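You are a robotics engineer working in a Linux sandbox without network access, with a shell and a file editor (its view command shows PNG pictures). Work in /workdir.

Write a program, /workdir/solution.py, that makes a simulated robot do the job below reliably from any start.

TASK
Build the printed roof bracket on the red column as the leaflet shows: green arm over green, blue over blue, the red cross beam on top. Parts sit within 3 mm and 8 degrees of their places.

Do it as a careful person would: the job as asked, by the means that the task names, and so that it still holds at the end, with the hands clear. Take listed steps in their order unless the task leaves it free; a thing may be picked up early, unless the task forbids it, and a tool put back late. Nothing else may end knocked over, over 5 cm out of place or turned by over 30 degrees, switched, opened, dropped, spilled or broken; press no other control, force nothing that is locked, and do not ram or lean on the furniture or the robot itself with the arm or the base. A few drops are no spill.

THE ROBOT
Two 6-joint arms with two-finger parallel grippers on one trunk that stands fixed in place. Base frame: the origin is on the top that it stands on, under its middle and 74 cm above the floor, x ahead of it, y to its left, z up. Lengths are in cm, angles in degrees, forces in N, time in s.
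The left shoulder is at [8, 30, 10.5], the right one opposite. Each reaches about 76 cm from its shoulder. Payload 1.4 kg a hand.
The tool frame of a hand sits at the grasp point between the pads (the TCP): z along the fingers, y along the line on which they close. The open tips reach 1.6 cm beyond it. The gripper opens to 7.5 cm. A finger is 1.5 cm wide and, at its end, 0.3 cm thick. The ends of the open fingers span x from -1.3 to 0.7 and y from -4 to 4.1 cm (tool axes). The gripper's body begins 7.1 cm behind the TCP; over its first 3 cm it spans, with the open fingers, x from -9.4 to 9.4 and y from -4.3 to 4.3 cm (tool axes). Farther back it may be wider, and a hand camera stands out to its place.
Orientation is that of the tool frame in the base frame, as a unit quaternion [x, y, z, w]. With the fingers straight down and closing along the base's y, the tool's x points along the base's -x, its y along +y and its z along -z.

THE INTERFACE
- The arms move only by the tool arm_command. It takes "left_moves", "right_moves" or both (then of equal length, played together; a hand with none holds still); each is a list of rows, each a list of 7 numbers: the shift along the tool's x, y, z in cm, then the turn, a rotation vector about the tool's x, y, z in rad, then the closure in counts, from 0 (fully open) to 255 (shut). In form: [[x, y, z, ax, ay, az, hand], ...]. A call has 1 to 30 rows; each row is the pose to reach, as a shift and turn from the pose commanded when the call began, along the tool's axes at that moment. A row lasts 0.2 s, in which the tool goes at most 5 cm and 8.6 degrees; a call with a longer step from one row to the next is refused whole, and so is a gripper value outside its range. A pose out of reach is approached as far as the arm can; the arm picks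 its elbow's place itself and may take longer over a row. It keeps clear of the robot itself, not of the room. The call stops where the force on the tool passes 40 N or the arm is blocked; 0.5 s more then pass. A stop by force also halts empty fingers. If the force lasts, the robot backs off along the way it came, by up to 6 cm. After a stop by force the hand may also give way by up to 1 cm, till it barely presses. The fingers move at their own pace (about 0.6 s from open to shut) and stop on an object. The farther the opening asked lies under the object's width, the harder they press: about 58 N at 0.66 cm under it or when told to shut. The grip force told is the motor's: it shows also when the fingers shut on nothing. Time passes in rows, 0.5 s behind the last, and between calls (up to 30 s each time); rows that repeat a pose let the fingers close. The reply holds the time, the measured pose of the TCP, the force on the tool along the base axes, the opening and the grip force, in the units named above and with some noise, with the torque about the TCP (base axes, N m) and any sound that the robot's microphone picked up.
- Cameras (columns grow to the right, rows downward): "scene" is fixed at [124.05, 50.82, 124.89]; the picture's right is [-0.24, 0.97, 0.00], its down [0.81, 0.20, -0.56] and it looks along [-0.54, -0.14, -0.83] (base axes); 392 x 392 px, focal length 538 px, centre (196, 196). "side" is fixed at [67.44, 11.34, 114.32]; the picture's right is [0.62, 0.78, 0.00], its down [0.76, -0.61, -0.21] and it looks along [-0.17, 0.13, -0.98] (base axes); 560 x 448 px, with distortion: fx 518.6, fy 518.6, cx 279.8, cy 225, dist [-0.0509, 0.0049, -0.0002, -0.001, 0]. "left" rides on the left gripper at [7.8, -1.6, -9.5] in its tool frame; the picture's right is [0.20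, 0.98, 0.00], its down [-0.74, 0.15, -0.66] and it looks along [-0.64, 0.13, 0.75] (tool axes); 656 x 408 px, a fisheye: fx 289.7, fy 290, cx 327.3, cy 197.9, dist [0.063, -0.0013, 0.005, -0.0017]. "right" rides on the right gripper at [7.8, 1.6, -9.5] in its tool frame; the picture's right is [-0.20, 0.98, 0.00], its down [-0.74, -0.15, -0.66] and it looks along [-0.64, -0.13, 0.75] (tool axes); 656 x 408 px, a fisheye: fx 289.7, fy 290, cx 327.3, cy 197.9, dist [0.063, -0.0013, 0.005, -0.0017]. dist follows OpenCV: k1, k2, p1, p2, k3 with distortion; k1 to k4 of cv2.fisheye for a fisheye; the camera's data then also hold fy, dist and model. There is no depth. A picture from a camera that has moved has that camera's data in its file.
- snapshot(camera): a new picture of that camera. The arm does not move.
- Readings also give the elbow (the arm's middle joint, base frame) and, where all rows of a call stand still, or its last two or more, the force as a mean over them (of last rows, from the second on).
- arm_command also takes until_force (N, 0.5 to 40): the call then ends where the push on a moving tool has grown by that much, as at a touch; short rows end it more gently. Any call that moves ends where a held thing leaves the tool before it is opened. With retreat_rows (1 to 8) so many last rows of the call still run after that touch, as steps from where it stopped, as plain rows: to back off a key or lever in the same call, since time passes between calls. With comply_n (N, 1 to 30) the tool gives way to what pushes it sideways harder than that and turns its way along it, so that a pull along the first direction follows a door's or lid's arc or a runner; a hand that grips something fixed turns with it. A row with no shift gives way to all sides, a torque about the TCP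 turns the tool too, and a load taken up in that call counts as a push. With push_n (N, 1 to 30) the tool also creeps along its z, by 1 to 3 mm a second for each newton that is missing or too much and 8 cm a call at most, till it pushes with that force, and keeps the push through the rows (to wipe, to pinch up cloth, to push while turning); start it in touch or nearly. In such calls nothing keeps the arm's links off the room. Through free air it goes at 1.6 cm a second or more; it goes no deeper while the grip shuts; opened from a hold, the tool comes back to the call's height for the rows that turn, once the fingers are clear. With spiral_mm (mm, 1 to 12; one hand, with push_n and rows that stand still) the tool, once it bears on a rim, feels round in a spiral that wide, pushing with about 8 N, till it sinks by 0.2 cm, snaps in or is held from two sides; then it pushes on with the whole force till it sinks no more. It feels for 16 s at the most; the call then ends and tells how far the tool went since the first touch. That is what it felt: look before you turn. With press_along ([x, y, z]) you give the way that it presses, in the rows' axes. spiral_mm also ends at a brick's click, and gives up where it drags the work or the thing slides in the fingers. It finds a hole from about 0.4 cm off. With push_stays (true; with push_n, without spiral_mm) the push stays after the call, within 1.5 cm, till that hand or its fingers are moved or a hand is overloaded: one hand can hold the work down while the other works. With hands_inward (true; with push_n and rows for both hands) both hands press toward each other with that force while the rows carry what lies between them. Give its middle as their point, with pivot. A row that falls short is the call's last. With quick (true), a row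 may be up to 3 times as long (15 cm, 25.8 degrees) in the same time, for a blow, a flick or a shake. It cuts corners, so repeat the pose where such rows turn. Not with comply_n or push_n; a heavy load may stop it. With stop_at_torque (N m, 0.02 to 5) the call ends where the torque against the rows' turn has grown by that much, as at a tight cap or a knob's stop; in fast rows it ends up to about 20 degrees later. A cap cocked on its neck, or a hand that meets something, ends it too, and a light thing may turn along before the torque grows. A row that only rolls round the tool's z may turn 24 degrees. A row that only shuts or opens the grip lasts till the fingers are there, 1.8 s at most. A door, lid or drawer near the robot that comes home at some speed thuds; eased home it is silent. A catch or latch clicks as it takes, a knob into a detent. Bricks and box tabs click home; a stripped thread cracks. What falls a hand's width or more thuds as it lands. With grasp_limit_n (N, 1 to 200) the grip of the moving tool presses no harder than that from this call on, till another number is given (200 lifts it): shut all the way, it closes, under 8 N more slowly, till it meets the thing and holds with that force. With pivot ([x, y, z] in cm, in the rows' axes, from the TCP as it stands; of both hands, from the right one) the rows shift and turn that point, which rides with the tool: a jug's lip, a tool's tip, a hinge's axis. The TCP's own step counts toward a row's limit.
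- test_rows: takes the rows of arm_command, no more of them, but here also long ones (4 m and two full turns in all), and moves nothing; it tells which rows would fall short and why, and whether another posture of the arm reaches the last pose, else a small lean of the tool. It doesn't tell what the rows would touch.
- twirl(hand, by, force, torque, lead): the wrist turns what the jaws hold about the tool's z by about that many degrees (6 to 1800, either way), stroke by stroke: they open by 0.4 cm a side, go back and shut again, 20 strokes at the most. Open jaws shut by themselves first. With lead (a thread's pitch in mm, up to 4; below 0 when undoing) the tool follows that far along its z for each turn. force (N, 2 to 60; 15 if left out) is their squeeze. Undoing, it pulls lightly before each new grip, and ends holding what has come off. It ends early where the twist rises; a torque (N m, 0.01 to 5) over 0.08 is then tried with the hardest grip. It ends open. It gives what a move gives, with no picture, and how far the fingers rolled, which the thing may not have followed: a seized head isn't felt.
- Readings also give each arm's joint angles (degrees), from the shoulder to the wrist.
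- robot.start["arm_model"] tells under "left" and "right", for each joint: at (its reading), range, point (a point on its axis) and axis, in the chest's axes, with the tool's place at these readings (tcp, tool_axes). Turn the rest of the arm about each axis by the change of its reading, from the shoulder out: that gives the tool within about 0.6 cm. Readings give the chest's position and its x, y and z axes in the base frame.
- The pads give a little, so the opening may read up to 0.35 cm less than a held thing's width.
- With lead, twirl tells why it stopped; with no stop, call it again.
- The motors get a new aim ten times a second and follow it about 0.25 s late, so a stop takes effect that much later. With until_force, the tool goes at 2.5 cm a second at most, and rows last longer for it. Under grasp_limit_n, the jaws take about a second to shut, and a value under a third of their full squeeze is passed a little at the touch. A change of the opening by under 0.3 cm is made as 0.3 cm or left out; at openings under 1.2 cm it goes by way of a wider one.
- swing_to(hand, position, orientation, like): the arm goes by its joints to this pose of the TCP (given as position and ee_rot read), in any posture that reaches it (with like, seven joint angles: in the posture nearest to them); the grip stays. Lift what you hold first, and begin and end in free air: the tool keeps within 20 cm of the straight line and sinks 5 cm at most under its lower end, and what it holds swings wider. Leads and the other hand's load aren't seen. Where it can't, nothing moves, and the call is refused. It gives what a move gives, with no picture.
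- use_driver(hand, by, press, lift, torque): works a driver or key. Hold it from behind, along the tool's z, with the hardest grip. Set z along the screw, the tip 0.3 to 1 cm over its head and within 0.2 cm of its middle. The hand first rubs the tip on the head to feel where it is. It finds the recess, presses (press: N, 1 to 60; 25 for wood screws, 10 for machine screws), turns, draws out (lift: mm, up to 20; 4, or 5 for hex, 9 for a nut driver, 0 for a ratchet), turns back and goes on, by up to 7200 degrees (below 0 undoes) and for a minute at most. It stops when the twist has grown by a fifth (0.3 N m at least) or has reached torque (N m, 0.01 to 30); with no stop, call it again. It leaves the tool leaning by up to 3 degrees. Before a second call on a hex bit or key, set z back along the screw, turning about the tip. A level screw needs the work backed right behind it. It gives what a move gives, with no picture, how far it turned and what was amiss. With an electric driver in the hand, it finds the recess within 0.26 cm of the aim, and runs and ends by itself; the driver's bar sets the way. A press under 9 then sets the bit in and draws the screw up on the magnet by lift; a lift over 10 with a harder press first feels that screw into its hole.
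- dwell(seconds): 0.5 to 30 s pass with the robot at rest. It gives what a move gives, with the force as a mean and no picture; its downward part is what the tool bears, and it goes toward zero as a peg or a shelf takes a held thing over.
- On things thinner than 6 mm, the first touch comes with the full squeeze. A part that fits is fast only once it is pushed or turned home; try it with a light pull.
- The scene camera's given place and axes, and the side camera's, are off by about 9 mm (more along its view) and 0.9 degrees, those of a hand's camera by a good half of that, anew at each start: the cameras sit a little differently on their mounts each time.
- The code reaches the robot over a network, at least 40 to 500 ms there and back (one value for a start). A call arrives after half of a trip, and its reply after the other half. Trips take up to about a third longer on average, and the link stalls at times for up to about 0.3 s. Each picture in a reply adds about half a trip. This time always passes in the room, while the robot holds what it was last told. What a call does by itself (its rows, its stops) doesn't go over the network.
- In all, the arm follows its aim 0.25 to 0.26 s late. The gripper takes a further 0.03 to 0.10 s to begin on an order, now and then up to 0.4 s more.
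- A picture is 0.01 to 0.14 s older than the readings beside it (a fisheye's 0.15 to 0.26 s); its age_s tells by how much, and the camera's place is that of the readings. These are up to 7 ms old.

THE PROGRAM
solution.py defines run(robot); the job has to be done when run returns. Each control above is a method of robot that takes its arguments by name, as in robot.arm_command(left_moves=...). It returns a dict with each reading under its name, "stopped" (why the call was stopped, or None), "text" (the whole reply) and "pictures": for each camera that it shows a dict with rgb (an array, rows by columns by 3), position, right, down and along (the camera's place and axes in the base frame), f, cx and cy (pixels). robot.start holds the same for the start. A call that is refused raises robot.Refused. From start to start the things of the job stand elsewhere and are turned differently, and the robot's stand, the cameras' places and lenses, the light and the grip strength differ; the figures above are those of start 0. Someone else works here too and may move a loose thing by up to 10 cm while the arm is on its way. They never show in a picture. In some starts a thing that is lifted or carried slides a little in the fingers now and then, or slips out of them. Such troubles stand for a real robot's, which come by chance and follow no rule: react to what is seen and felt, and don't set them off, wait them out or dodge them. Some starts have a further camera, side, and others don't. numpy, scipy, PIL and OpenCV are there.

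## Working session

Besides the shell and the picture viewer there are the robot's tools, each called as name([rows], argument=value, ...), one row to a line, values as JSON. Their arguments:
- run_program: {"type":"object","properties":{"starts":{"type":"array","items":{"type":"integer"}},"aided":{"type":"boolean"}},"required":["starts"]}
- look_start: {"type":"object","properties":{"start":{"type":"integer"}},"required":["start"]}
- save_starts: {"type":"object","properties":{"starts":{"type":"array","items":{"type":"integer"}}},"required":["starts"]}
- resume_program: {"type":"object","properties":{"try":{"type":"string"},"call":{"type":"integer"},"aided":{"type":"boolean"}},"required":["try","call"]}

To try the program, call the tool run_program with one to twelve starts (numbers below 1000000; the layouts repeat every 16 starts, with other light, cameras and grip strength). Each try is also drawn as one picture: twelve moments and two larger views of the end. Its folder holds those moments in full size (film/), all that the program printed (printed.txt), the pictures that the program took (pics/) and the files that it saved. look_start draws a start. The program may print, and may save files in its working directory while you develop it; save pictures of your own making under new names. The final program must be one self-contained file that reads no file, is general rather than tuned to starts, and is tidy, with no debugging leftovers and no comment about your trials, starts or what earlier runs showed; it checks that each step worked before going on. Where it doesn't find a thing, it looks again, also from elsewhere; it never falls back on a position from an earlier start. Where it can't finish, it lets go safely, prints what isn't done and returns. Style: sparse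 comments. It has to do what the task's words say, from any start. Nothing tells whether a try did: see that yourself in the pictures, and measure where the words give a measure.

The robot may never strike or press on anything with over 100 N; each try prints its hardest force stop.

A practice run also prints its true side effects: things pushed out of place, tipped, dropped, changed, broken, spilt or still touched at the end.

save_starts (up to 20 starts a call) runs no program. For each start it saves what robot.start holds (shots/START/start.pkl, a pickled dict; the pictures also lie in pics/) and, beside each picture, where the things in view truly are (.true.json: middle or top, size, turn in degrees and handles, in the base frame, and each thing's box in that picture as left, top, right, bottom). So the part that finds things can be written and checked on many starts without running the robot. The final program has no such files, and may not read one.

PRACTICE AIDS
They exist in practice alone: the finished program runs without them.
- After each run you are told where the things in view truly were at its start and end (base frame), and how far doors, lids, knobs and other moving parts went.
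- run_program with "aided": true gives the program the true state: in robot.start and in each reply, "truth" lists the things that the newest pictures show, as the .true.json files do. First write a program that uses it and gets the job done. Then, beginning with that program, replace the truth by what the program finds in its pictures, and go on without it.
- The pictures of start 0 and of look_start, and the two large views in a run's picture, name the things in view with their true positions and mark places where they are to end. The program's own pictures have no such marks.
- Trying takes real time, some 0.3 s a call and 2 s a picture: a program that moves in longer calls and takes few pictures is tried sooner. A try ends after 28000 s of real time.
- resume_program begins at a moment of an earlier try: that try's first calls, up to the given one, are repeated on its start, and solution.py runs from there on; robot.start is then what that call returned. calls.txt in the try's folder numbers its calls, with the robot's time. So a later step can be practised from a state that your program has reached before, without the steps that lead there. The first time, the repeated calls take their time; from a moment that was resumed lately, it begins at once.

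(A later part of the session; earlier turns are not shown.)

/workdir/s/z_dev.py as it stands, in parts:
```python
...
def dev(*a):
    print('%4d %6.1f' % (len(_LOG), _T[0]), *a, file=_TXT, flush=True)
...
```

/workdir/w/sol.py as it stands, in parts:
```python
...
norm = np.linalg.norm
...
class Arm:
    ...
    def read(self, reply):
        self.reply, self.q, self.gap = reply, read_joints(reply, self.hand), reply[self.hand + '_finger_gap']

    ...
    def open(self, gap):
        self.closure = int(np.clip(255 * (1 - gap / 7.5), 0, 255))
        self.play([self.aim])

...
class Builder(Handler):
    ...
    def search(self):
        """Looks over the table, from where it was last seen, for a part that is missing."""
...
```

```bash
cd /workdir && sed -n 1,140p s/a_geometry.py
```

```text
"""Builds the printed roof bracket on the column with one arm and its hand camera.

Lengths are in cm, angles in radians, poses are 4 x 4 matrices. The table top is z = 0.
"""
import itertools
from collections import Counter, namedtuple

import cv2
import numpy as np
from scipy.sparse.csgraph import dijkstra
from scipy.spatial import ConvexHull
from scipy.spatial.transform import Rotation

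DEG = np.pi / 180
X, Y, Z = 0, 1, 2
norm = np.linalg.norm


class Setback(Exception):
    """A step didn't work out and has to be planned anew."""


class Lost(Setback):
    """A part doesn't show where it was."""

    def __init__(self, part):
        super().__init__(f'the {part.kind} does not show where it was')
        self.part = part


class Jammed(Setback):
    """A part doesn't sink into its place."""


class Awkward(Setback):
    def __init__(self, part):
        super().__init__(f'the {part.kind} cannot be put there as it is held')


class Stuck(Exception):
    """The job can't be finished."""


# ---------------------------------------------------------------- poses

def shift(x=0., y=0., z=0.):
    T = np.tile(np.eye(4), np.broadcast(x, y, z).shape + (1, 1))
    T[..., 0, 3], T[..., 1, 3], T[..., 2, 3] = x, y, z
    return T


def turn(axis, angle):
    T = np.tile(np.eye(4), np.shape(angle) + (1, 1))
    i, j = (axis + 1) % 3, (axis + 2) % 3
    T[..., i, i] = T[..., j, j] = np.cos(angle)
    T[..., j, i] = np.sin(angle)
    T[..., i, j] = -T[..., j, i]
    return T


def pose(rotation, position):
    T = shift(*position)
    T[..., :3, :3] = rotation
    return T


def inv(T):
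    return np.linalg.inv(T)


def exp(twist):
    return pose(Rotation.from_rotvec(twist[..., 3:]).as_matrix(), twist[..., :3].T)


def log(T):
    return np.concatenate([T[..., :3, 3], Rotation.from_matrix(T[..., :3, :3]).as_rotvec()], -1)


def adjoint(T):
    R = T[:3, :3]
    return np.block([[R, np.cross(T[:3, 3], R.T).T], [np.zeros((3, 3)), R]])


def apply(T, points):
    return points @ np.swapaxes(T[..., :3, :3], -1, -2) + T[..., None, :3, 3]


def unit(v):
    return v / (norm(v, axis=-1, keepdims=True) + 1e-12)


def heading(T):
    return np.arctan2(T[1, 0], T[0, 0])


def distance(A, B):
    return norm(A[..., :3, 3] - B[..., :3, 3], axis=-1)


# ---------------------------------------------------------------- the arm

FOOT = {'left': np.array([6., 30., 10.5]), 'right': np.array([6., -30., 10.5])}
UPPER, FORE, FORE_RISE, WRIST = 26.403, 24.497, 6.002, 7.401
STRAIGHT = np.arctan2(FORE_RISE, FORE)
DOWN = turn(Y, np.pi)
FLANGE = shift(-4.4, 0, -16.63) @ DOWN
LOWEST = np.array([-148, -88, 2, -88, -88, -118]) * DEG
HIGHEST = np.array([148, 118, 175, 88, 88, 118]) * DEG


def links(hand, q):
    upper = shift(*FOOT[hand]) @ turn(Z, q[..., 0]) @ shift(2) @ turn(Y, q[..., 1])
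    fore = upper @ shift(z=UPPER) @ turn(Y, q[..., 2] - np.pi / 2)
    wrist = fore @ shift(FORE, 0, FORE_RISE) @ turn(Y, q[..., 3] - np.pi / 2)
    tool = wrist @ shift(z=-WRIST) @ turn(X, q[..., 4]) @ turn(Z, q[..., 5]) @ FLANGE
    return upper, fore, wrist, tool


def joints_for(hand, T):
    """Joint angles for tool poses, and how far (cm) each lies beyond the stretched arm."""
    T = T @ inv(FLANGE)
    w = T[..., :3, 3] - FOOT[hand]
    swivel = np.arctan2(w[..., 1], w[..., 0])
    M = turn(Z, -swivel) @ T
    pitch = np.arctan2(M[..., 0, 2], M[..., 2, 2])
    r = np.hypot(w[..., 0], w[..., 1]) - 2 + WRIST * np.sin(pitch)
    z = w[..., 2] + WRIST * np.cos(pitch)
    fore = np.hypot(FORE, FORE_RISE)
    bend = np.arccos(np.clip((r * r + z * z - UPPER ** 2 - fore ** 2) / (2 * UPPER * fore), -1, 1))
    shoulder = np.arctan2(r, z) - np.arctan2(fore * np.sin(bend), UPPER + fore * np.cos(bend))
    elbow = bend + STRAIGHT
    q = [swivel, shoulder, elbow, pitch + np.pi - shoulder - elbow,
         -np.arcsin(np.clip(M[..., 1, 2], -1, 1)), np.arctan2(M[..., 1, 0], M[..., 1, 1])]
    return np.stack(q, -1), np.hypot(r, z) - UPPER - fore


def gravity_load(hand, q):
    """The weight's torque on joints 2 to 6, each in parts of its usual size."""
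    upper, fore, wrist, tool = links(hand, q)
    grip = tool @ shift(-4.4, 0, -9)
```

```bash
cd /workdir && sed -n 140,309p s/a_geometry.py; sed -n 1,175p s/c_scene.py
```

```text
    grip = tool @ shift(-4.4, 0, -9)
    roll = wrist @ shift(z=-WRIST)
    masses = [(1.4, upper @ shift(z=UPPER / 2)), (1., fore @ shift(FORE / 2, 0, 3)), (.47, wrist), (.4, roll),
              (.5, grip), (.1, tool @ shift(6, 0, -9))]
    axes = [(upper, Y, 0, 50), (fore, Y, 1, 50), (wrist, Y, 3, 10), (roll, X, 4, 5), (grip, Z, 5, 2)]
    return np.stack([sum(m * np.cross(A[..., :3, k], T[..., :3, 3] - A[..., :3, 3])[..., 2] for m, T in masses[first:])
                     / usual for A, k, first, usual in axes], -1)


def read_pose(reply, hand):
    return pose(Rotation.from_quat(reply[hand + '_ee_rot']).as_matrix(), reply[hand + '_position'])


def read_joints(reply, hand):
    """The joint readings, made finer with the reading of the tool's place."""
    a, side = np.array(reply[hand + '_joint angles'], float), 1 if hand == 'right' else -1
    q = np.array([side * a[0], a[1], a[3], a[4], -side * (a[5] - 90), -side * a[6]]) * DEG
    p = links(hand, q + np.vstack([np.zeros(6), 1e-5 * np.eye(6)]))[3][:, :3, 3]
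    J = (p[1:] - p[0]).T / 1e-5
    return q + J.T @ np.linalg.solve(J @ J.T + 200 * np.eye(3), np.array(reply[hand + '_position']) - p[0])


# ---------------------------------------------------------------- shapes

OTHER, RED, ORANGE, YELLOW, GREEN, BLUE, GREY, DARK, WOOD = range(9)


class Shape:
    """A union of convex pieces, with samples along its edges."""

    def __init__(self, colour, pieces, step=.12):
        self.colour, self.pieces, self.step = colour, pieces, step
        planes, samples = [], []
        for v in pieces:
            hull = ConvexHull(v)
            eq = hull.equations
            planes.append(eq[np.unique(eq.round(4) + 0., axis=0, return_index=True)[1]])
            for f, k in np.ndindex(*hull.neighbors.shape):
                g = hull.neighbors[f, k]
                if g > f and eq[f, :3] @ eq[g, :3] < .9999:
                    a, b = v[np.delete(hull.simplices[f], k)]
                    n = max(1, int(norm(b - a) / step))
                    along = a + (np.arange(n)[:, None] + .5) / n * (b - a)
                    samples.append(np.c_[along, np.tile(np.r_[unit(b - a), eq[f, :3], eq[g, :3]], (n, 1))])
        self.planes = np.vstack(planes)
        self.first = np.cumsum([0] + [len(p) for p in planes])[:-1]
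        self.corners = np.vstack(pieces)
        self.bounds = np.array([[v.min(0) for v in pieces], [v.max(0) for v in pieces]])
        s = np.vstack(samples)
        across = .02 * unit(s[:, 6:9] - s[:, 9:])
        s = s[(self.distance(s[:, :3] + across) > 1e-4) & (self.distance(s[:, :3] - across) > 1e-4)]
        self.points, self.tangents, self.faces1, self.faces2 = np.split(s, 4, axis=1)
        self.low, self.high = self.corners.min(0), self.corners.max(0)
        self.centre = (self.low + self.high) / 2
        self.radius = norm(self.corners - self.centre, axis=1).max()

    def distance(self, points):
        """A lower bound of each point's distance, negative inside."""
        planes = np.maximum.reduceat(points @ self.planes[:, :3].T + self.planes[:, 3], self.first, axis=1)
        boxes = norm(points[:, None] - np.clip(points[:, None], *self.bounds), axis=2)
        return np.where(planes > 0, np.maximum(planes, boxes), planes).min(1)

    def cast(self, origin, rays):
        depth = np.full(len(rays), np.inf)
        w = self.centre - origin
        near = np.flatnonzero(w @ w - (rays @ w) ** 2 < self.radius ** 2)
        if len(near):
            slope = rays[near] @ self.planes[:, :3].T
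            slope[np.abs(slope) < 1e-9] = 1e-9
            t = -(self.planes[:, :3] @ origin + self.planes[:, 3]) / slope
            enter = np.maximum.reduceat(np.where(slope < 0, t, -np.inf), self.first, axis=1)
            leave = np.minimum.reduceat(np.where(slope > 0, t, np.inf), self.first, axis=1)
            depth[near] = np.where((enter < leave) & (enter > 0), enter, np.inf).min(1)
        return depth


def box(xs, ys, zs):
    return np.array(list(itertools.product(xs, ys, zs)), float)


def tiers(*levels, x=0.):
    return np.vstack([box((x - half, x + half), (-half, half), [z]) for half, z in levels])


def discs(*levels, sides=32):
    angles = np.arange(sides) * 2 * np.pi / sides
    return np.vstack([np.c_[r * np.cos(angles), r * np.sin(angles), np.full(sides, z)] for r, z in levels])


def bar(profile, half):
    return np.array([[x, y, z] for x, z in profile for y in (-half, half)], float)


def around(piece, quarters):
    return [apply(turn(Z, k * np.pi / 2), piece) for k in quarters]


PEG_INSET = 1.4


def arm_shape(colour, half):
    end = [(half - 1.85, 0), (half - .48, .52), (half, 1.29), (half, 2.41)]
    if colour == GREEN:
        notch, middle = [(.95, 0), (.95, 2.26), (1.1, 2.41)], (0, 1.2)
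    else:
        notch, middle = [(1.1, 0), (.95, .15), (.95, 2.41)], (1.2, 2.41)
    peg = tiers((.4, 2.41), (.4, 3.), (.3, 3.1), x=half - PEG_INSET)
    return Shape(colour, around(bar(notch + end, .9), (0, 2)) + around(peg, (0, 2))
                 + [box((-.95, .95), (-.9, .9), middle)])


CAP_EAR = np.vstack([box((.94, 2.8), (.94, 2.8), (1.8, 2.8)), box((1.14, 2.8), (1.14, 2.8), [3.])])
BLOCK_WALL = bar([(.94, 1.21), (1.5, 1.21), (1.5, 2.1), (1.1, 2.1), (.94, 1.94)], 1.5)
SHAPES = {
    'base': [Shape(GREY, [tiers((7, 0), (7, 2.), (6.8, 2.2)), discs((2.9, 2.2), (2.4, 2.7), sides=16)]),
             Shape(RED, [discs((2.19, 2.7), (2.19, 7.2)), tiers((.8, 7.2), (.8, 8.13), (.68, 8.25))])],
    'cap': [Shape(ORANGE, [tiers((2.1, 0), (2.8, 1.22), (2.8, 1.8))] + around(CAP_EAR, range(4)))],
    'block': [Shape(YELLOW, [tiers((1.03, 0), (1.5, .83), (1.5, 1.21))] + around(BLOCK_WALL, (1, 3)))],
    'short green arm': [arm_shape(GREEN, 6.2)],
    'short blue arm': [arm_shape(BLUE, 6.2)],
    'long green arm': [arm_shape(GREEN, 10.2)],
    'long blue arm': [arm_shape(BLUE, 10.2)],
    'cross beam': [Shape(RED, around(box((-10.8, 10.8), (-.87, .87), (0, 2)), (0, 1)))],
}
COUNT = {kind: 8 if kind == 'block' else 1 for kind in SHAPES}
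FOLDS = {kind: 4 if kind in ('base', 'cap', 'cross beam') else 2 for kind in SHAPES}

# The leaflet's steps: what goes where on the base, how deep it sinks in, and on which earlier places it rests.
Place = namedtuple('Place', 'kind pose depth supports')
QUARTER = [turn(Z, k * np.pi / 2) for k in range(4)]
PLACES = ([Place('cap', shift(z=7.2), 1.05, ()),
           Place('short green arm', shift(z=9.), 1.2, (0,)),
           Place('short blue arm', QUARTER[1] @ shift(z=9.), 2.4, (0, 1))]
          + [Place('block', QUARTER[k] @ shift(4.8, 0, 11.4), .7, (1 + k % 2,)) for k in range(4)]
          + [Place('long green arm', shift(z=12.6), .9, (3, 4, 5, 6)),
             Place('long blue arm', QUARTER[1] @ shift(z=12.6), 2.4, (4, 6, 7))]
          + [Place('block', QUARTER[k] @ shift(8.8, 0, 15.), .7, (7 + k % 2,)) for k in range(4)]
          + [Place('cross beam', shift(z=16.2), .9, (9, 10, 11, 12))])

# The leaflet leans back from its lower edge, which runs along its x.
LEAFLET_LEAN = turn(X, -27 * DEG)
LEAFLET = Shape(GREY, [apply(LEAFLET_LEAN, box((-21, 21), (0, .3), (0, 30.2))), box((-21, 21), (0, 19.3), (0, .5)),
                       np.vstack([box((-16, 16), (0, 19.3), [0]), box((-16, 16), [13.5], [26.5])])], step=2)

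# A finger by its sections in the tool frame: z, front x, back x, inner y, outer y in front, outer y behind.
FINGER_SECTIONS = np.array([[1.6, .54, -.5, -.08, .19, .19], [1.45, .52, -.76, -.07, .28, .28],
                            [0, .43, -2.31, .01, .55, .5], [-2, .52, -4.05, .12, 1.08, .9],
                            [-4.3, .5, -6.13, .25, 2.1, 1.6]])


def finger_shape(side):
    rings = [np.array([[front, side * inner, z], [back, side * inner, z], [front, side * a, z], [back, side * b, z]])
             for z, front, back, inner, a, b in FINGER_SECTIONS]
    return Shape(DARK, [np.vstack(pair) for pair in zip(rings, rings[1:])])


FINGERS = {side: finger_shape(side) for side in (-1, 1)}
PALM = Shape(OTHER, [box((-9.8, 1.2), (-6.8, 6.8), (-8, -3.7))], step=2)


def tilts(kind, angles):
    """Poses of a part on the table, tilted by each of the angles (in degrees) in each way that differs."""
    shape = SHAPES[kind][0]
    poses = [turn(axis, angle * DEG) @ shift(*-shape.centre) for angle in angles for axis in (X, Y)
             if (axis == X or (kind == 'block' and angle % 180)) and (kind != 'cross beam' or angle < 20)]
    return [shift(z=-apply(T, shape.corners)[:, 2].min()) @ T for T in poses]


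def levelled(T):
    return shift(*T[:2, 3]) @ turn(Z, heading(T))
# ---------------------------------------------------------------- what the robot knows

# Errors of the arm and its camera, estimated together with the poses of the parts.
STAND, OFFSETS, SAG, GRIP, DRIFT, MOUNT, BLUR = (slice(*s) for s in
                                                 ((0, 3), (3, 8), (8, 13), (13, 16), (16, 22), (22, 28), (28, 29)))
DOUBT = np.r_[1., np.array([1.5, 1.5, 2, 2, 3, 3, 3, 1, 1, 1, .7, .5]) * DEG, .25, .15, .25,
              [.1] * 3, [.15 * DEG] * 3, .35, .35, .7, [.35 * DEG] * 3, .2]
ERRORS = len(DOUBT)
Fit = namedtuple('Fit', 'errors poses cov expected matched bare')


def spread(T, shifts, turns):
    """The covariance of a pose whose doubts are given along the outer axes."""
    A = np.kron(np.eye(2), T[:3, :3].T)
    return A @ np.diag(np.r_[shifts, np.multiply(turns, DEG)] ** 2) @ A.T


def lying(T):
    return T, spread(T, (1.5, 1.5, .015), (.12, .12, 12))


def anyhow(T):
    return T, spread(T, (.5, .5, .5), (7, 7, 7))


class Part:
    def __init__(self, kind, T):
        self.kind, self.T, self.shapes = kind, T, SHAPES[kind]
        self.place = None
        self.support = 0
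        self.lead = 0

    def centre(self):
        return apply(self.T, self.shapes[0].centre[None])[0]

    def upright(self):
        return self.T[2, 2] > .99


def symmetries(kind):
    turns = QUARTER[::4 // FOLDS[kind]]
    return turns + [S @ shift(z=2) @ DOWN for S in turns] if kind == 'cross beam' else turns


def nearest_twin(kind, T, near):
    return max((T @ S for S in symmetries(kind)), key=lambda A: (A[:3, :3] * near[:3, :3]).sum())


def misfit(kind, T, goal):
    error = log(inv(goal) @ nearest_twin(kind, T, goal))
    return norm(error[:3]), norm(error[3:])


class Scene:
    """A Kalman filter over the arm's errors and the parts' poses, fed with outlines in the hand's pictures."""

    def __init__(self, hand, mount):
        self.hand, self.mount = hand, mount
        self.errors, self.cov = np.zeros(ERRORS), np.diag(DOUBT ** 2)
        self.parts, self.held = [], None
        self.leaflet, self.table = None, None
        self.dropped, self.last_seen = set(), {}
        self.last_q = None

    def stand(self, errors):
        foot = shift(*FOOT[self.hand][:2])
        return foot @ exp(np.r_[0, 0, errors[STAND], 0]) @ inv(foot)

    def bend(self, q, errors):
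        return np.concatenate([0 * q[..., :1], errors[OFFSETS] + errors[SAG] * gravity_load(self.hand, q)], -1)

    def links(self, q, errors=None):
        errors = self.errors if errors is None else errors
        frames = [self.stand(errors) @ T for T in links(self.hand, q + self.bend(q, errors))]
        return frames[:3] + [frames[3] @ shift(*errors[GRIP]) @ exp(errors[DRIFT])]

    def tool(self, q, errors=None):
        return self.links(q, errors)[3]

    def camera_mount(self, errors=None):
        return self.mount @ exp((self.errors if errors is None else errors)[MOUNT])

    def camera(self, q):
        return self.tool(q) @ self.camera_mount()

    def joints_for(self, T):
        """The readings at which the tool truly is at T, and how far they stay from the arm's limits."""
        errors = self.errors
        bent, excess = joints_for(self.hand, inv(self.stand(errors)) @ T @ inv(shift(*errors[GRIP]) @ exp(errors[DRIFT])))
        q = bent - self.bend(bent - self.bend(bent, errors), errors)
        slack = np.minimum(q - LOWEST, HIGHEST - q).min(-1)
        return q, np.minimum(np.minimum(slack, q[..., 2] - STRAIGHT - 3 * DEG), np.where(excess < 0, np.inf, -1))

    def sensitivity(self, q, errors):
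        back = inv(self.tool(q, errors))
        return np.array([log(back @ self.tool(q, errors + 1e-5 * e)) for e in np.eye(ERRORS)]).T / 1e-5

    def uncertainty(self, q):
        J = self.sensitivity(q, self.errors)[:3]
        return np.sqrt(np.trace(J @ self.cov[:ERRORS, :ERRORS] @ J.T))

    def of_kind(self, kind):
        return [p for p in self.parts if p.kind == kind]

    def loose(self):
        return [p for p in self.parts if p.place is None and p.kind != 'base' and p is not self.held]

    def slot(self, part):
        first = ERRORS + 6 * self.parts.index(part)
        return slice(first, first + 6)

    def reset(self, part, T, cov):
        if part not in self.parts:
            self.parts.append(part)
            self.cov = np.pad(self.cov, (0, 6))
        s = self.slot(part)
        self.cov[s], self.cov[:, s] = 0, 0
        part.T, self.cov[s, s] = T, cov

    def loosen(self, part, shifts, turns):
        s = self.slot(part)
        self.cov[s, s] += spread(part.T, shifts, turns)

    def tie(self, part, anchor, relative, shifts, turns):
        """Takes in that the part sits on the anchor as it should, within the given play."""
        H = np.zeros((6, len(self.cov)))
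        H[:, self.slot(part)], H[:, self.slot(anchor)] = np.eye(6), -adjoint(inv(relative))
        gain = self.cov @ H.T @ inv(H @ self.cov @ H.T + spread(np.eye(4), shifts, turns))
        x = -gain @ log(inv(anchor.T @ relative) @ part.T)
        self.errors, self.cov = self.errors + x[:ERRORS], self.cov - gain @ H @ self.cov
        self.cov = (self.cov + self.cov.T) / 2
        for p in self.parts:
            p.T = p.T @ exp(x[self.slot(p)])

    def fixed(self, part):
        """Whether the part is in the hand or in the bracket, and so can't just have been moved away."""
        return part is self.held or part.place is not None or (
            part.kind == 'base' and any(p.place is not None for p in self.parts))

    def missing(self):
        return [kind for kind in SHAPES if len(self.of_kind(kind)) < COUNT[kind]]

    def forget(self, part, hint=True):
        if hint:
            self.last_seen[part.kind] = part.T[:3, 3]
        self.cov = np.delete(np.delete(self.cov, self.slot(part), 0), self.slot(part), 1)
        self.parts.remove(part)
        if part is self.held:
            self.held = None

    def take(self, part, q):
        """The fingers centre the part and square it up."""
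        T = inv(self.tool(q)) @ part.T
        axis = T[:3, np.abs(T[1, :3]).argmax()]
        skew = np.cross(axis * np.sign(axis[1]), (0, 1, 0))
        T = exp(np.r_[0, 0, 0, skew]) @ T
        peg = np.sign(inv(T)[0, 3]) * (part.shapes[0].high[0] - PEG_INSET)
        T[1, 3] -= T[1] @ ((peg, 0, 1.2, 1) if 'arm' in part.kind else (0, 0, 0, 1))
        more = 1 + 10 * norm(skew)
        self.reset(part, T, spread(T, (.1 * more, .03 * more, .1 * more), (.6 + 40 * abs(skew[0]), 1.5 * more, .6)))
        self.held, part.place = part, None

    def wander(self, q):
        """The arm's remaining error is much the same in like postures, and new in others."""
        keep = 0. if self.last_q is None else np.exp(-norm(q - self.last_q) / (40 * DEG))
        self.errors[DRIFT] *= keep
        self.cov[DRIFT] *= keep
        self.cov[:, DRIFT] *= keep
        self.cov[DRIFT, DRIFT] += np.diag((1.03 - keep ** 2) * DOUBT[DRIFT] ** 2)
        self.last_q = q

    def bodies(self, q, gap, errors=None, poses=None):
        """All that the camera may see, in its frame."""
        from_tool = inv(self.camera_mount(errors))
        from_table = from_tool @ inv(self.tool(q, errors))
```

```bash
cd /workdir/w && grep -n "" ../runs/017_start18/dev.txt | sed -n '/ 116 /,/ 173 /p' | cut -d: -f2- | cut -c1-150 | head -70; cat multi.py
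```

```text
 116  222.9   look n=15  LG:0.65/23
 116  222.9 DRAG block [74.88 56.59 -0.02] r 73.8 [-1.96 -0.39  0.  ] [ 22.  74.  34.  11. -23. -96.] yaw 119
 119  236.2     travel 2 free 2.0 [-0.05 -0.1  -0.02  0.16  0.3   0.27]
 121  237.2   look n=15 
 123  241.3     glide [0.2 -0.7 -0.1 -0.1 -0.1 -0.0]
 124  242.9     glide [0.3 -0.1 2.8 -0.0 -0.2 -0.1]
 125  242.9   look n=15 
 127  245.7     home 0.52 [0.5 0.2 1.0 -0.0 0.0 0.0]
 128  247.6     glide [5.3 -0.0 7.1 0.8 -1.7 -0.3]
 129  249.4     glide [4.1 0.1 8.2 0.8 -1.6 -0.2]
 131  252.1   look n=15 
 131  252.1 EXPECT block True (0.9571428571428572, 70) [1.56 0.49 1.06]
 131  252.1 DRAG block [74.96 56.81 -0.02] r 74.0 [-1.71 -1.04  0.  ] [  20.   76.   29.   16.  -10. -110.] yaw 97
 132  256.5     travel 1 free 3.0 [ 0.06 -1.34  1.93 -0.52 -0.16  0.08]
 134  257.9   look n=15 
 136  261.3     glide [-0.5 1.6 0.7 0.2 -0.1 0.1]
 137  262.8     glide [0.5 -0.3 3.5 -0.1 -0.3 0.1]
 138  262.8   look n=15 
 140  265.6     home 0.11 [-0.0 -0.1 -0.7 0.0 0.2 -0.2]
 141  267.5     glide [3.7 1.7 8.1 0.6 -1.4 -0.3]
 142  269.3     glide [4.5 2.8 7.3 0.8 -1.5 -0.3]
 144  272.0   look n=15 
 144  272.0 EXPECT block True (0.8428571428571429, 70) [0.76 0.51 1.05]
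 144  272.0 DRAG block [80.69 44.6  -0.02] r 76.1 [-7.47 -2.87  0.  ] [ 10.  81.  29.  -1. -12. -97.] yaw 95
 145  285.4     travel 1 free 3.0 [ 0.03  0.24 -0.3   0.43  0.08 -0.1 ]
 147  286.5   look n=15 
 149  290.7     glide [-0.0 0.0 4.2 0.1 -0.1 0.2]
 150  292.3     glide [0.1 -0.2 0.1 -0.1 -0.3 -0.1]
 151  292.3   look n=15 
 156  298.6     home 0.83 [-0.8 -0.2 -3.2 -0.1 0.3 0.1]
 157  300.6     glide [0.0 1.3 6.9 0.1 -0.8 0.1]
 158  304.6     glide [-3.0 3.0 -2.4 -0.8 0.7 0.7]
 160  307.3   look n=14  CB:0.69/32
 160  307.3 EXPECT block False None [-0.    0.    1.05]
 160  307.3 SEARCH ['block']
 161  313.6     travel 2 free 2.1 [-0.06 -0.43  0.52 -0.32 -0.02 -0.45]
 163  314.9   look n=14 
 164  318.6     travel 1 free 3.0 [-0.01 -0.07  0.23 -0.25 -0.08 -0.18]
 165  318.6   look n=14 
 166  322.6     travel 1 free 3.0 [-0.15  0.24  0.17 -0.09  0.28  0.1 ]
 167  322.6   look n=14 
 168  326.3     travel 1 free 3.0 [ 0.09  0.42 -1.5   1.1   0.12 -0.11]
 169  326.3   look n=14 
 170  329.2     travel 1 free 3.0 [ 0.09  0.18  0.4  -0.25 -0.2  -0.  ]
 171  329.2   look n=14 
 172  332.2     travel 1 free 3.0 [-0.28 -0.48  0.55  0.11  0.34  0.33]
 173  332.2   look n=14 
# multi.py [-s -c -k -n] run:idx ... ; overlay of the state BEFORE the look if idx ends with b
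from show import *
a=argparse.ArgumentParser();a.add_argument('items',nargs='+');a.add_argument('-s',type=float,default=1.)
a.add_argument('-c',default=None);a.add_argument('-n',action='store_true');a.add_argument('-k',type=int,default=2);a=a.parse_args()
ims=[];RR={}
for it in a.items:
    run,n=it.split(':');run=run.replace('/','_start');b=n.endswith('b');n=int(n.rstrip('b'))
    R=RR.setdefault(run,None) or load_run(run);RR[run]=R;g=gain_of(R[1],R[4])
    sc,q,gap=scene_at(R,n,b);v=View(picture(R[1],n,R[4]),g)
    im=cv2.resize(np.clip(v.image,0,255).astype(np.uint8)[:,:,::-1],None,fx=a.s,fy=a.s,interpolation=cv2.INTER_CUBIC) if a.n else overlay(v,sc,q,gap,a.s)
    if a.c: x0,y0,x1,y1=[int(int(x)*a.s) for x in a.c.split(',')];im=im[y0:y1,x0:x1]
    im=np.ascontiguousarray(im);cv2.putText(im,it,(4,16),0,.5,(255,255,0),1);ims.append(im)
sheet(ims,min(a.k,len(ims)))
```

```bash
cd /workdir/w && cat > u2.py <<'E'
import re,glob,numpy as np
for f in sorted(glob.glob('/workdir/runs/01[4-9]_start*/dev.txt')+glob.glob('/workdir/runs/02*_start*/dev.txt')):
    L=open(f).read().split('\n')
    for i,l in enumerate(L):
        m=re.search(r'DRAG block \[(.*?)\] r ([\d.]+) \[(.*?)\] \[(.*?)\]( yaw \d+)?',l)
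        if m and float(m[2])>71:
            p,r,pull=np.array(m[1].split(),float),float(m[2]),np.array(m[3].split(),float)
            nx=next((x for x in L[i+1:i+20] if 'EXPECT' in x or 'SETBACK' in x),'')
            gl=[re.search(r'\[(.*?)\]',x)[1].split()[2] for x in L[i+1:i+14] if 'glide' in x or 'home' in x][:5]
            e=re.search(r'EXPECT block (\w+) .*\[(.*?)\]',nx);n=np.linalg.norm(pull)
            res=''
            if e and e[1]=='True': res='moved %.1f'%(n-.5+np.array(e[2].split(),float)@pull/n)
            else:
                a=next((x for x in L[i+1:i+60] if 'ADOPT True' in x),'')
                if a: 
                    c=np.array(re.search(r'\[(.*?)\]',a)[1].split(),float);res='ADOPT moved %.1f z %.1f'%((c-p)@pull/n,c[2])
            print(f.split('/')[3],l.split()[0],'r',r,'pull %.0f'%n,' '.join(m[4].split()),m[5],gl,res or nx[12:60])
E
python u2.py; python multi.py 017/18:151 017/18:160b 017/18:125 017/18:131 -s 1.5 -c 200,100,560,340
```

```text
014_start2 109 r 73.7 pull 10 21. 76. 30. 14. -23. -96. None ['1.2', '-1.4', '1.0', '13.8', '3.9'] 
014_start2 134 r 76.1 pull 7 12. 85. 23. -3. 9. 80. None ['2.4', '-1.2', '2.7', '14.5', '14.6'] 
014_start2 257 r 73.7 pull 10 19. 78. 34. 0. 23. 86. None [] SETBACK the block does not show where it was
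014_start2 265 r 72.2 pull 10 23. 74. 37. 7. 8. 91. None [] SETBACK the block does not show where it was
014_start2 269 r 72.2 pull 10 15. 74. 34. 13. 3. -101. None [] SETBACK the block does not show where it was
014_start2 276 r 73.8 pull 10 20. 79. 31. 1. 22. 86. None [] SETBACK the block does not show where it was
014_start2 283 r 71.5 pull 10 22. 76. 32. 13. -23. -106. None [] SETBACK the block does not show where it was
014_start2 290 r 73.8 pull 10 19. 79. 31. 1. 23. 86. None ['1.4', '1.4', '2.2', '-1.0'] SETBACK the block does not show where it was
014_start2 317 r 72.0 pull 10 24. 79. 29. 8. -26. -106. None [] SETBACK the block does not show where it was
014_start2 324 r 72.3 pull 10 21. 75. 31. 16. -11. -100. None [] SETBACK the block does not show where it was
014_start2 333 r 73.5 pull 9 23. 77. 33. 3. 8. 91. None [] SETBACK the block does not show where it was
014_start2 337 r 72.3 pull 10 15. 74. 35. 13. 4. -101. None [] SETBACK the block does not show where it was
014_start2 344 r 73.7 pull 9 23. 79. 29. 5. 8. 91. None ['0.6', '3.7', '-0.2'] SETBACK the block does not show where it was
014_start2 351 r 71.9 pull 10 19. 75. 33. 12. 22. 89. None ['0.6', '3.7', '-0.2', '19.6', '20.9'] 
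014_start4 157 r 72.1 pull 10 20. 73. 33. 7. 6. 71. None ['-2.3', '-4.4', '0.8', '11.3', '11.1'] 
014_start5 171 r 75.6 pull 10 9. 82. 28. -2. -10. -95. None ['5.1', '-3.4', '-0.5', '13.2', '11.1'] SETBACK the block does not show where it was
014_start5 191 r 71.1 pull 10 4. 74. 33. 13. 4. -89. None [] SETBACK the block does not show where it was
014_start5 307 r 71.2 pull 10 7. 70. 40. 11. -9. -97. None [] SETBACK the block does not show where it was
014_start9 150 r 75.9 pull 10 3. 84. 25. -3. 26. 85. None ['2.3', '-0.4', '1.3', '12.8', '14.0'] 
015_start9 120 r 76.0 pull 10 0. 82. 27. 0. 5. -92.  yaw 45 ['6.6', '-3.2', '2.6', '9.1', '-0.7'] moved 6.2
015_start9 133 r 72.4 pull 9 3. 73. 45. -9. 18. -87.  yaw 137 ['4.3', '-0.6', '1.5', '7.7', '17.1'] EXPECT block False None [-0.    0.    1.05]
016_start14 30 r 73.5 pull 4 2. 72. 39. 7. 24. 95.  yaw 54 ['3.7', '1.3', '-0.4', '9.0', '6.6'] ADOPT moved 5.3 z 1.0
016_start14 35 r 73.6 pull 4 2. 71. 46. -7. 26. 81.  yaw 114 ['3.7', '1.3', '-0.4', '9.0', '6.6'] moved 2.2
016_start14 48 r 71.6 pull 4 3. 68. 52. -8. -9. -93.  yaw 156 ['5.3', '-2.3', '0.7', '9.5', '9.9'] ADOPT moved 3.5 z 1.0
016_start2 30 r 76.1 pull 4 12. 82. 28. -4. 9. 70.  yaw 124 ['3.3', '0.2', '-1.1', '8.1', '3.2'] moved 1.3
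016_start2 44 r 74.7 pull 3 14. 82. 26. 5. -5. 95.  yaw 98 ['4.6', '-2.2', '-3.3', '8.2', '9.1'] moved 2.6
016_start2 74 r 73.7 pull 2 22. 76. 30. 11. 8. 82.  yaw 127 ['1.6', '-0.5', '-1.4', '12.9', '13.1'] moved 1.5
016_start2 87 r 72.1 pull 3 11. 76. 30. 16. 8. 93.  yaw 121 ['1.2', '0.4', '1.0', '8.0', '9.0'] moved 2.3
016_start5 30 r 75.9 pull 4 9. 83. 22. 6. 12. 104.  yaw 17 ['-0.3', '1.4', '2.2', '8.3', '4.7'] moved 2.0
016_start5 43 r 73.8 pull 4 12. 78. 28. 12. -22. -104.  yaw 159 ['-3.6', '2.8', '0.1', '8.0', '7.4'] ADOPT moved 2.1 z 1.0
016_start5 69 r 71.8 pull 3 12. 78. 33. 4. -24. -102.  yaw 151 ['5.1', '-1.7', '0.3', '10.0', '10.2'] ADOPT moved 2.4 z 1.1
016_start9 43 r 75.6 pull 3 -1. 81. 31. -8. 6. -82.  yaw 21 ['4.2', '-0.1', '-0.3', '8.7', '7.7'] moved 1.3
016_start9 55 r 74.5 pull 4 0. 79. 32. -2. 5. -82.  yaw 18 ['2.4', '2.2', '-0.2', '12.7', '11.8'] moved 3.6
016_start9 69 r 71.1 pull 4 3. 68. 48. 0. 4. -92.  yaw 152 ['3.1', '0.6', '-1.2', '13.5', '13.0'] moved 3.5
017_start18 116 r 73.8 pull 2 22. 74. 34. 11. -23. -96.  yaw 119 ['-0.1', '2.8', '1.0', '7.1', '8.2'] moved -0.1
017_start18 131 r 74.0 pull 2 20. 76. 29. 16. -10. -110.  yaw 97 ['0.7', '3.5', '-0.7', '8.1', '7.3'] moved 0.6
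017_start18 144 r 76.1 pull 8 10. 81. 29. -1. -12. -97.  yaw 95 ['4.2', '0.1', '-3.2', '6.9', '-2.4'] ADOPT moved -1.5 z 1.0
017_start18 238 r 73.3 pull 10 18. 80. 27. 7. 23. 98.  yaw 94 ['1.6', '-0.9', '0.8', '8.0', '10.9'] moved 8.0
017_start21 195 r 75.7 pull 9 9. 84. 24. 1. -10. -94.  yaw 158 ['-8.5', '5.4', '-1.9', '6.7', '2.5'] ADOPT moved 3.1 z 1.0
017_start21 222 r 72.1 pull 10 9. 75. 34. 7. -9. -96.  yaw 149 ['3.6', '-5.0', '-1.2', '7.3', '-6.6'] ADOPT moved 3.5 z 1.5
017_start30 137 r 73.4 pull 8 0. 78. 36. -7. 5. -87.  yaw 133 ['2.1', '-0.7', '0.6', '7.0', '8.1'] ADOPT moved 7.2 z 1.0
```

View /workdir/w/a.png

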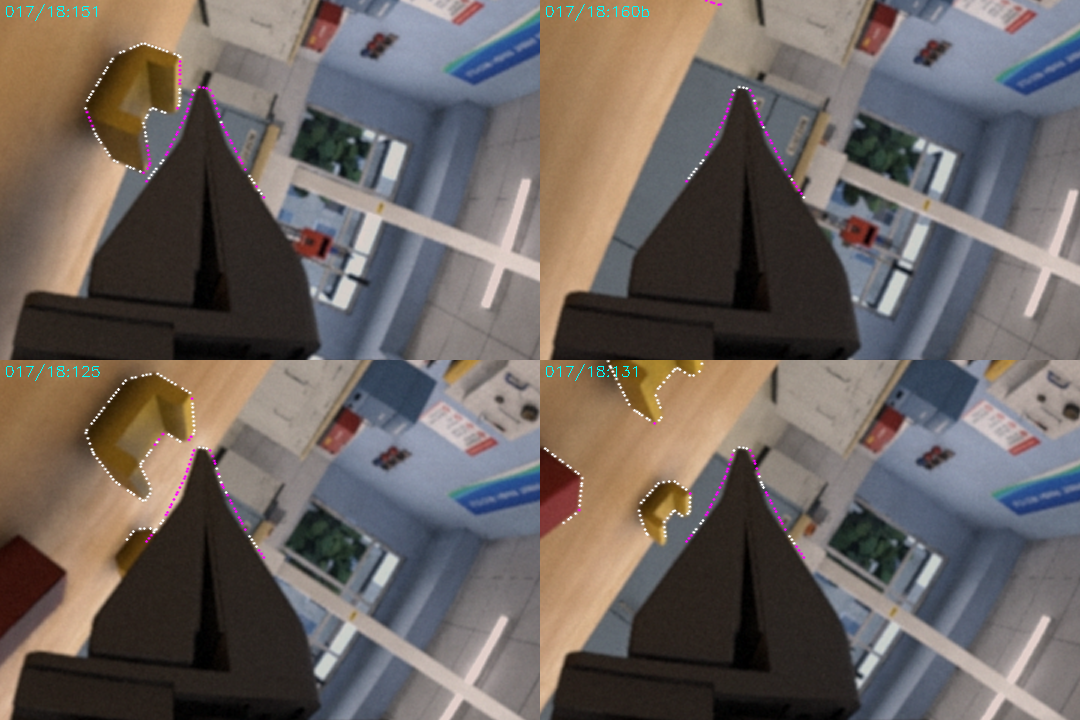

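```bash
cd /workdir
cp -r s s_017; cat w/fake.py w/fakeall.sh w/ed.py s/build.sh; cat w/soak1.py
```

```text
# kinematic stand-in (no pictures): checks planning and job logic on the true layouts
from p1 import *
class Fake:
    class Refused(Exception): pass
    def __init__(s,st): s.start=st;s.n=0;s.rows=0
def make(s):
    sc,room,base=true_scene(s);st=pickle.load(open(f'/workdir/shots/{s}/start.pkl','rb'))
    b=Builder.__new__(Builder);b.scene,b.room,b.handled,b.seen=sc,room,Counter(),{};b.gain=None;b.jams=Counter();b.view=View(st['pictures'][sc.hand],np.ones(3,np.float32));b.setbacks=Counter();b.lane=None;b.regrip=b.doubtful=False;b.tipped=lambda:0;b.left_as_is=set()
    class A(Arm):
        def play(a,aims,**k):
            a.robot.n+=1;a.robot.rows+=len(aims)
            T=links(a.hand,np.vstack([a.aim,aims]))[3];d=log(inv(T[:-1])@T[1:])
            assert norm(d[:,:3],axis=1).max()<4.9 and norm(d[:,3:],axis=1).max()<8.5*DEG,d
            a.aim=a.q=np.array(aims[-1]);a.gap=7.5*(1-a.closure/255) if a.closure<255 else a.width
        def get_in_step(a): a.in_step=True
    b.arm=A(Fake(st),sc.hand);b.arm.width=0;b.arm.q=b.arm.aim=b.arm.wanted=tower(0,0)
    m=Map.__new__(Map);m.centre=FOOT[sc.hand][:2]+(15,0);P=grid(m.centre,m.HALF,0,m.CELL)
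    sg=1 if sc.hand=='left' else -1;n=np.array([1,-sg,0])/2**.5
    edge=max(apply(p.T,p.shapes[0].corners).dot(n).max() for p in sc.parts)+3
    m.room=np.clip(edge-2-P@n,0,None);sc.table=m
    b.survey=lambda:None
    def look(**k): b.seen={p:(1,99) for p in sc.parts}
    b.look=look;pick=b.pick
    def pk(p,g,*a): b.arm.width=span(p.kind,g)-.1;b.trace.append(sol_short(p.kind)+('~' if a and a[0]>.81 else '*' if a else ''));pick(p,g,*a)
    drag=b.drag
    def dg(p,c,pull): b.arm.width=0;b.trace.append('d%s%.0f-%.0f@%.0f/%.0f'%(sol_short(p.kind),norm(p.T[:2,3]-FOOT[sc.hand][:2]),norm(pull),np.degrees(np.arccos(np.clip(unit(pull[:2])@unit(FOOT[sc.hand][:2]-p.T[:2,3]),-1,1))),np.degrees(np.arccos(-c[2,2]))));drag(p,c,pull)
    b.drag=dg
    b.pick=pk;b.trace=[]
    return b
def sol_short(k): return ''.join(w[0] for w in k.split()[:2]).upper()
if __name__=='__main__':
  for s in map(int,sys.argv[1:]):
    t=time.time();b=make(s)
    try: b.build();b.withdraw()
    except (Stuck,Setback) as e: print('STUCK',e)
    print(s,' '.join(b.trace),'calls',b.arm.robot.n,'rows',b.arm.robot.rows,'t%.0f'%(time.time()-t),flush=True)
export OMP_NUM_THREADS=1 OPENBLAS_NUM_THREADS=1
(python fake.py 0 1 2 3 4 5 6 7 > f0.txt 2>&1 & sleep 3; python fake.py 8 9 10 11 12 13 14 15 > f1.txt 2>&1; wait); cat f0.txt f1.txt | uniq -c | cut -c5-200
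def sub(p,a,b):
    p='/workdir/'+p;s=open(p).read();assert s.count(a)==1,(p,a,s.count(a));open(p,'w').write(s.replace(a,b))
def between(p,a,b,new):
    p='/workdir/'+p;s=open(p).read();i=s.index(a);j=s.index(b,i+1) if b else len(s);open(p,'w').write(s[:i]+new+s[j:])
A,B,C,D,E,F,G,Z='s/a_geometry.py s/b_vision.py s/c_scene.py s/d_room.py s/e_arm.py s/f_hand.py s/g_job.py s/z_dev.py'.split()
#!/bin/bash
# build.sh [final] : concatenates the modules into solution.py (with the dev hooks unless "final")
cd /workdir
python - "$@" <<'PY'
import glob,sys
src='\n\n\n'.join(open(f).read().rstrip('\n') for f in sorted(glob.glob('s/[a-y]_*.py')))+'\n'
for extra in sys.argv[1:]:
    if extra!='final': src+='\n\n'+open(extra).read()
if 'final' not in sys.argv: src+=open('s/z_dev.py').read()
compile(src,'solution.py','exec');open('solution.py','w').write(src);print(src.count('\n'),'lines')
PY
_all_drags = drags
_BAND = [38, 75]
def drags(room, part):
    tools, touch, merits = _all_drags(room, part)
    pitch = np.degrees(np.arccos(-tools[:, 2, 2]))
    keep = (pitch > _BAND[0] - .5) & (pitch < _BAND[1] + .5)
    return tools[keep], touch[keep], merits[keep]

def _truth_near(p):
    tr = [l[2].get('truth') for l in _LOG if l[0] == 'snapshot'][-1] or []
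    t = [x for x in tr if x['name'] == 'bearing block']
    return min(t, key=lambda x: norm(np.array(x['centre'][:2]) - p[:2])) if t else None

def _build(self):
    global PRESS
    self.survey()
    if 'base' not in self.scene.missing():
        self.inspect(self.base().centre(), 3)
    scene, rnd, setback, drags_done = self.scene, np.random.default_rng(int(time.time())), None, 0
    foot = FOOT[scene.hand]
    spots = self.spots
    def far_spots(part):
        table = scene.table
        az, r, yaw = rnd.uniform((-1.7, 57, 0), (1.7, 66, 6.28), (6000, 3)).T
        T = shift(foot[0] + r * np.cos(az), foot[1] + r * np.sin(az)) @ turn(Z, yaw)
        free = self.free_space(part)
        lane = [shift(-d * np.cos(az), -d * np.sin(az))[:, :3, 3] + T[:, :3, 3] for d in (0, 4, 8, 12, 16, 20, 24)]
        room = np.min([table.lookup(free, p) for p in lane], 0)
        ok = (table.lookup(table.room, T[:, :3, 3]) > 7) & (table.lookup(free, lane[0]) > 4) & (T[:, 0, 3] > 10)
        if scene.leaflet is not None:
            ok &= (inv(scene.leaflet) @ T)[:, 1, 3] < -4
        for i in np.flatnonzero(ok)[np.argsort(-np.minimum(room[ok], 7) - rnd.random(ok.sum()))][:30]:
            yield T[i], 1.
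    while _T[0] < 2300:
        try:
            if setback:
                self.recover(setback)
            setback = None
            self.handled.clear()
            scene.dropped.intersection_update(scene.missing())
            if scene.missing() and not scene.held:
                self.search(); continue
            if scene.held:
                assert self.set_down(scene.held); self.regrip = False; continue
            PRESS, _BAND[:] = .8, (38, 75)
            down = [p for p in scene.loose() if not p.upright()]
            if down:
                dev('RIGHT', down[0].centre(), down[0].T[2, :3])
                if not self.improve(down[0]): raise Setback('cannot right')
                continue
            blocks = sorted(scene.of_kind('block'), key=lambda p: -norm(p.T[:2, 3] - foot[:2]))
            done = False
            for p in blocks:
                r = norm(p.T[:2, 3] - foot[:2])
                if r < 54: break
                for attempt in range(3):
                    _BAND[:] = [(46, 54), (58, 62), (66, 75), (66, 75)][rnd.integers(4)] if r < 68 else (38, 75)
                    PRESS = rnd.choice([.8, .8, 1.3])
                    options = self.pulls(p, self.room.solids([p]), self.free_space(p))
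                    if options: break
                if not options: continue
                out = unit((p.T[:3, 3] - foot) * (1, 1, 0))
                angles = np.array([round(np.degrees(np.arctan2(np.cross(-out, o[2])[2], -out @ o[2]))) for o in options])
                o = options[np.flatnonzero(angles == rnd.choice(np.unique(angles)))[0]]
                pull = unit(o[2]) * min(norm(o[2]), 4)
                T0 = p.T
                self.drag(p, o[1], pull)
                t = _truth_near(T0[:3, 3] + pull / 2)
                dev('RESULT', 'r %.0f press %.1f pitch %.0f angle %.0f worth %.2f' % (r, PRESS, np.degrees(np.arccos(-o[1][2, 2])), np.degrees(np.arctan2(np.cross(-out, pull)[2], -out @ pull)), o[0]), t and t['centre'], t and t['yaw'])
                _DRAGS.append((T0, o[1], pull, PRESS, t, len(_LOG))); pickle.dump(_DRAGS, open('drags.pkl', 'wb'))
                done = True
                break
            if not done:
                self.spots = far_spots
                try:
                    if not any(self.restage(p) for p in blocks if norm(p.T[:2, 3] - foot[:2]) < 60): raise Setback('nothing to do')
                finally:
                    self.spots = spots
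        except Setback as error:
            setback = error
            self.setbacks[0] += 1
            if self.setbacks[0] > 12: break
_DRAGS = []
Builder.build = _build
```

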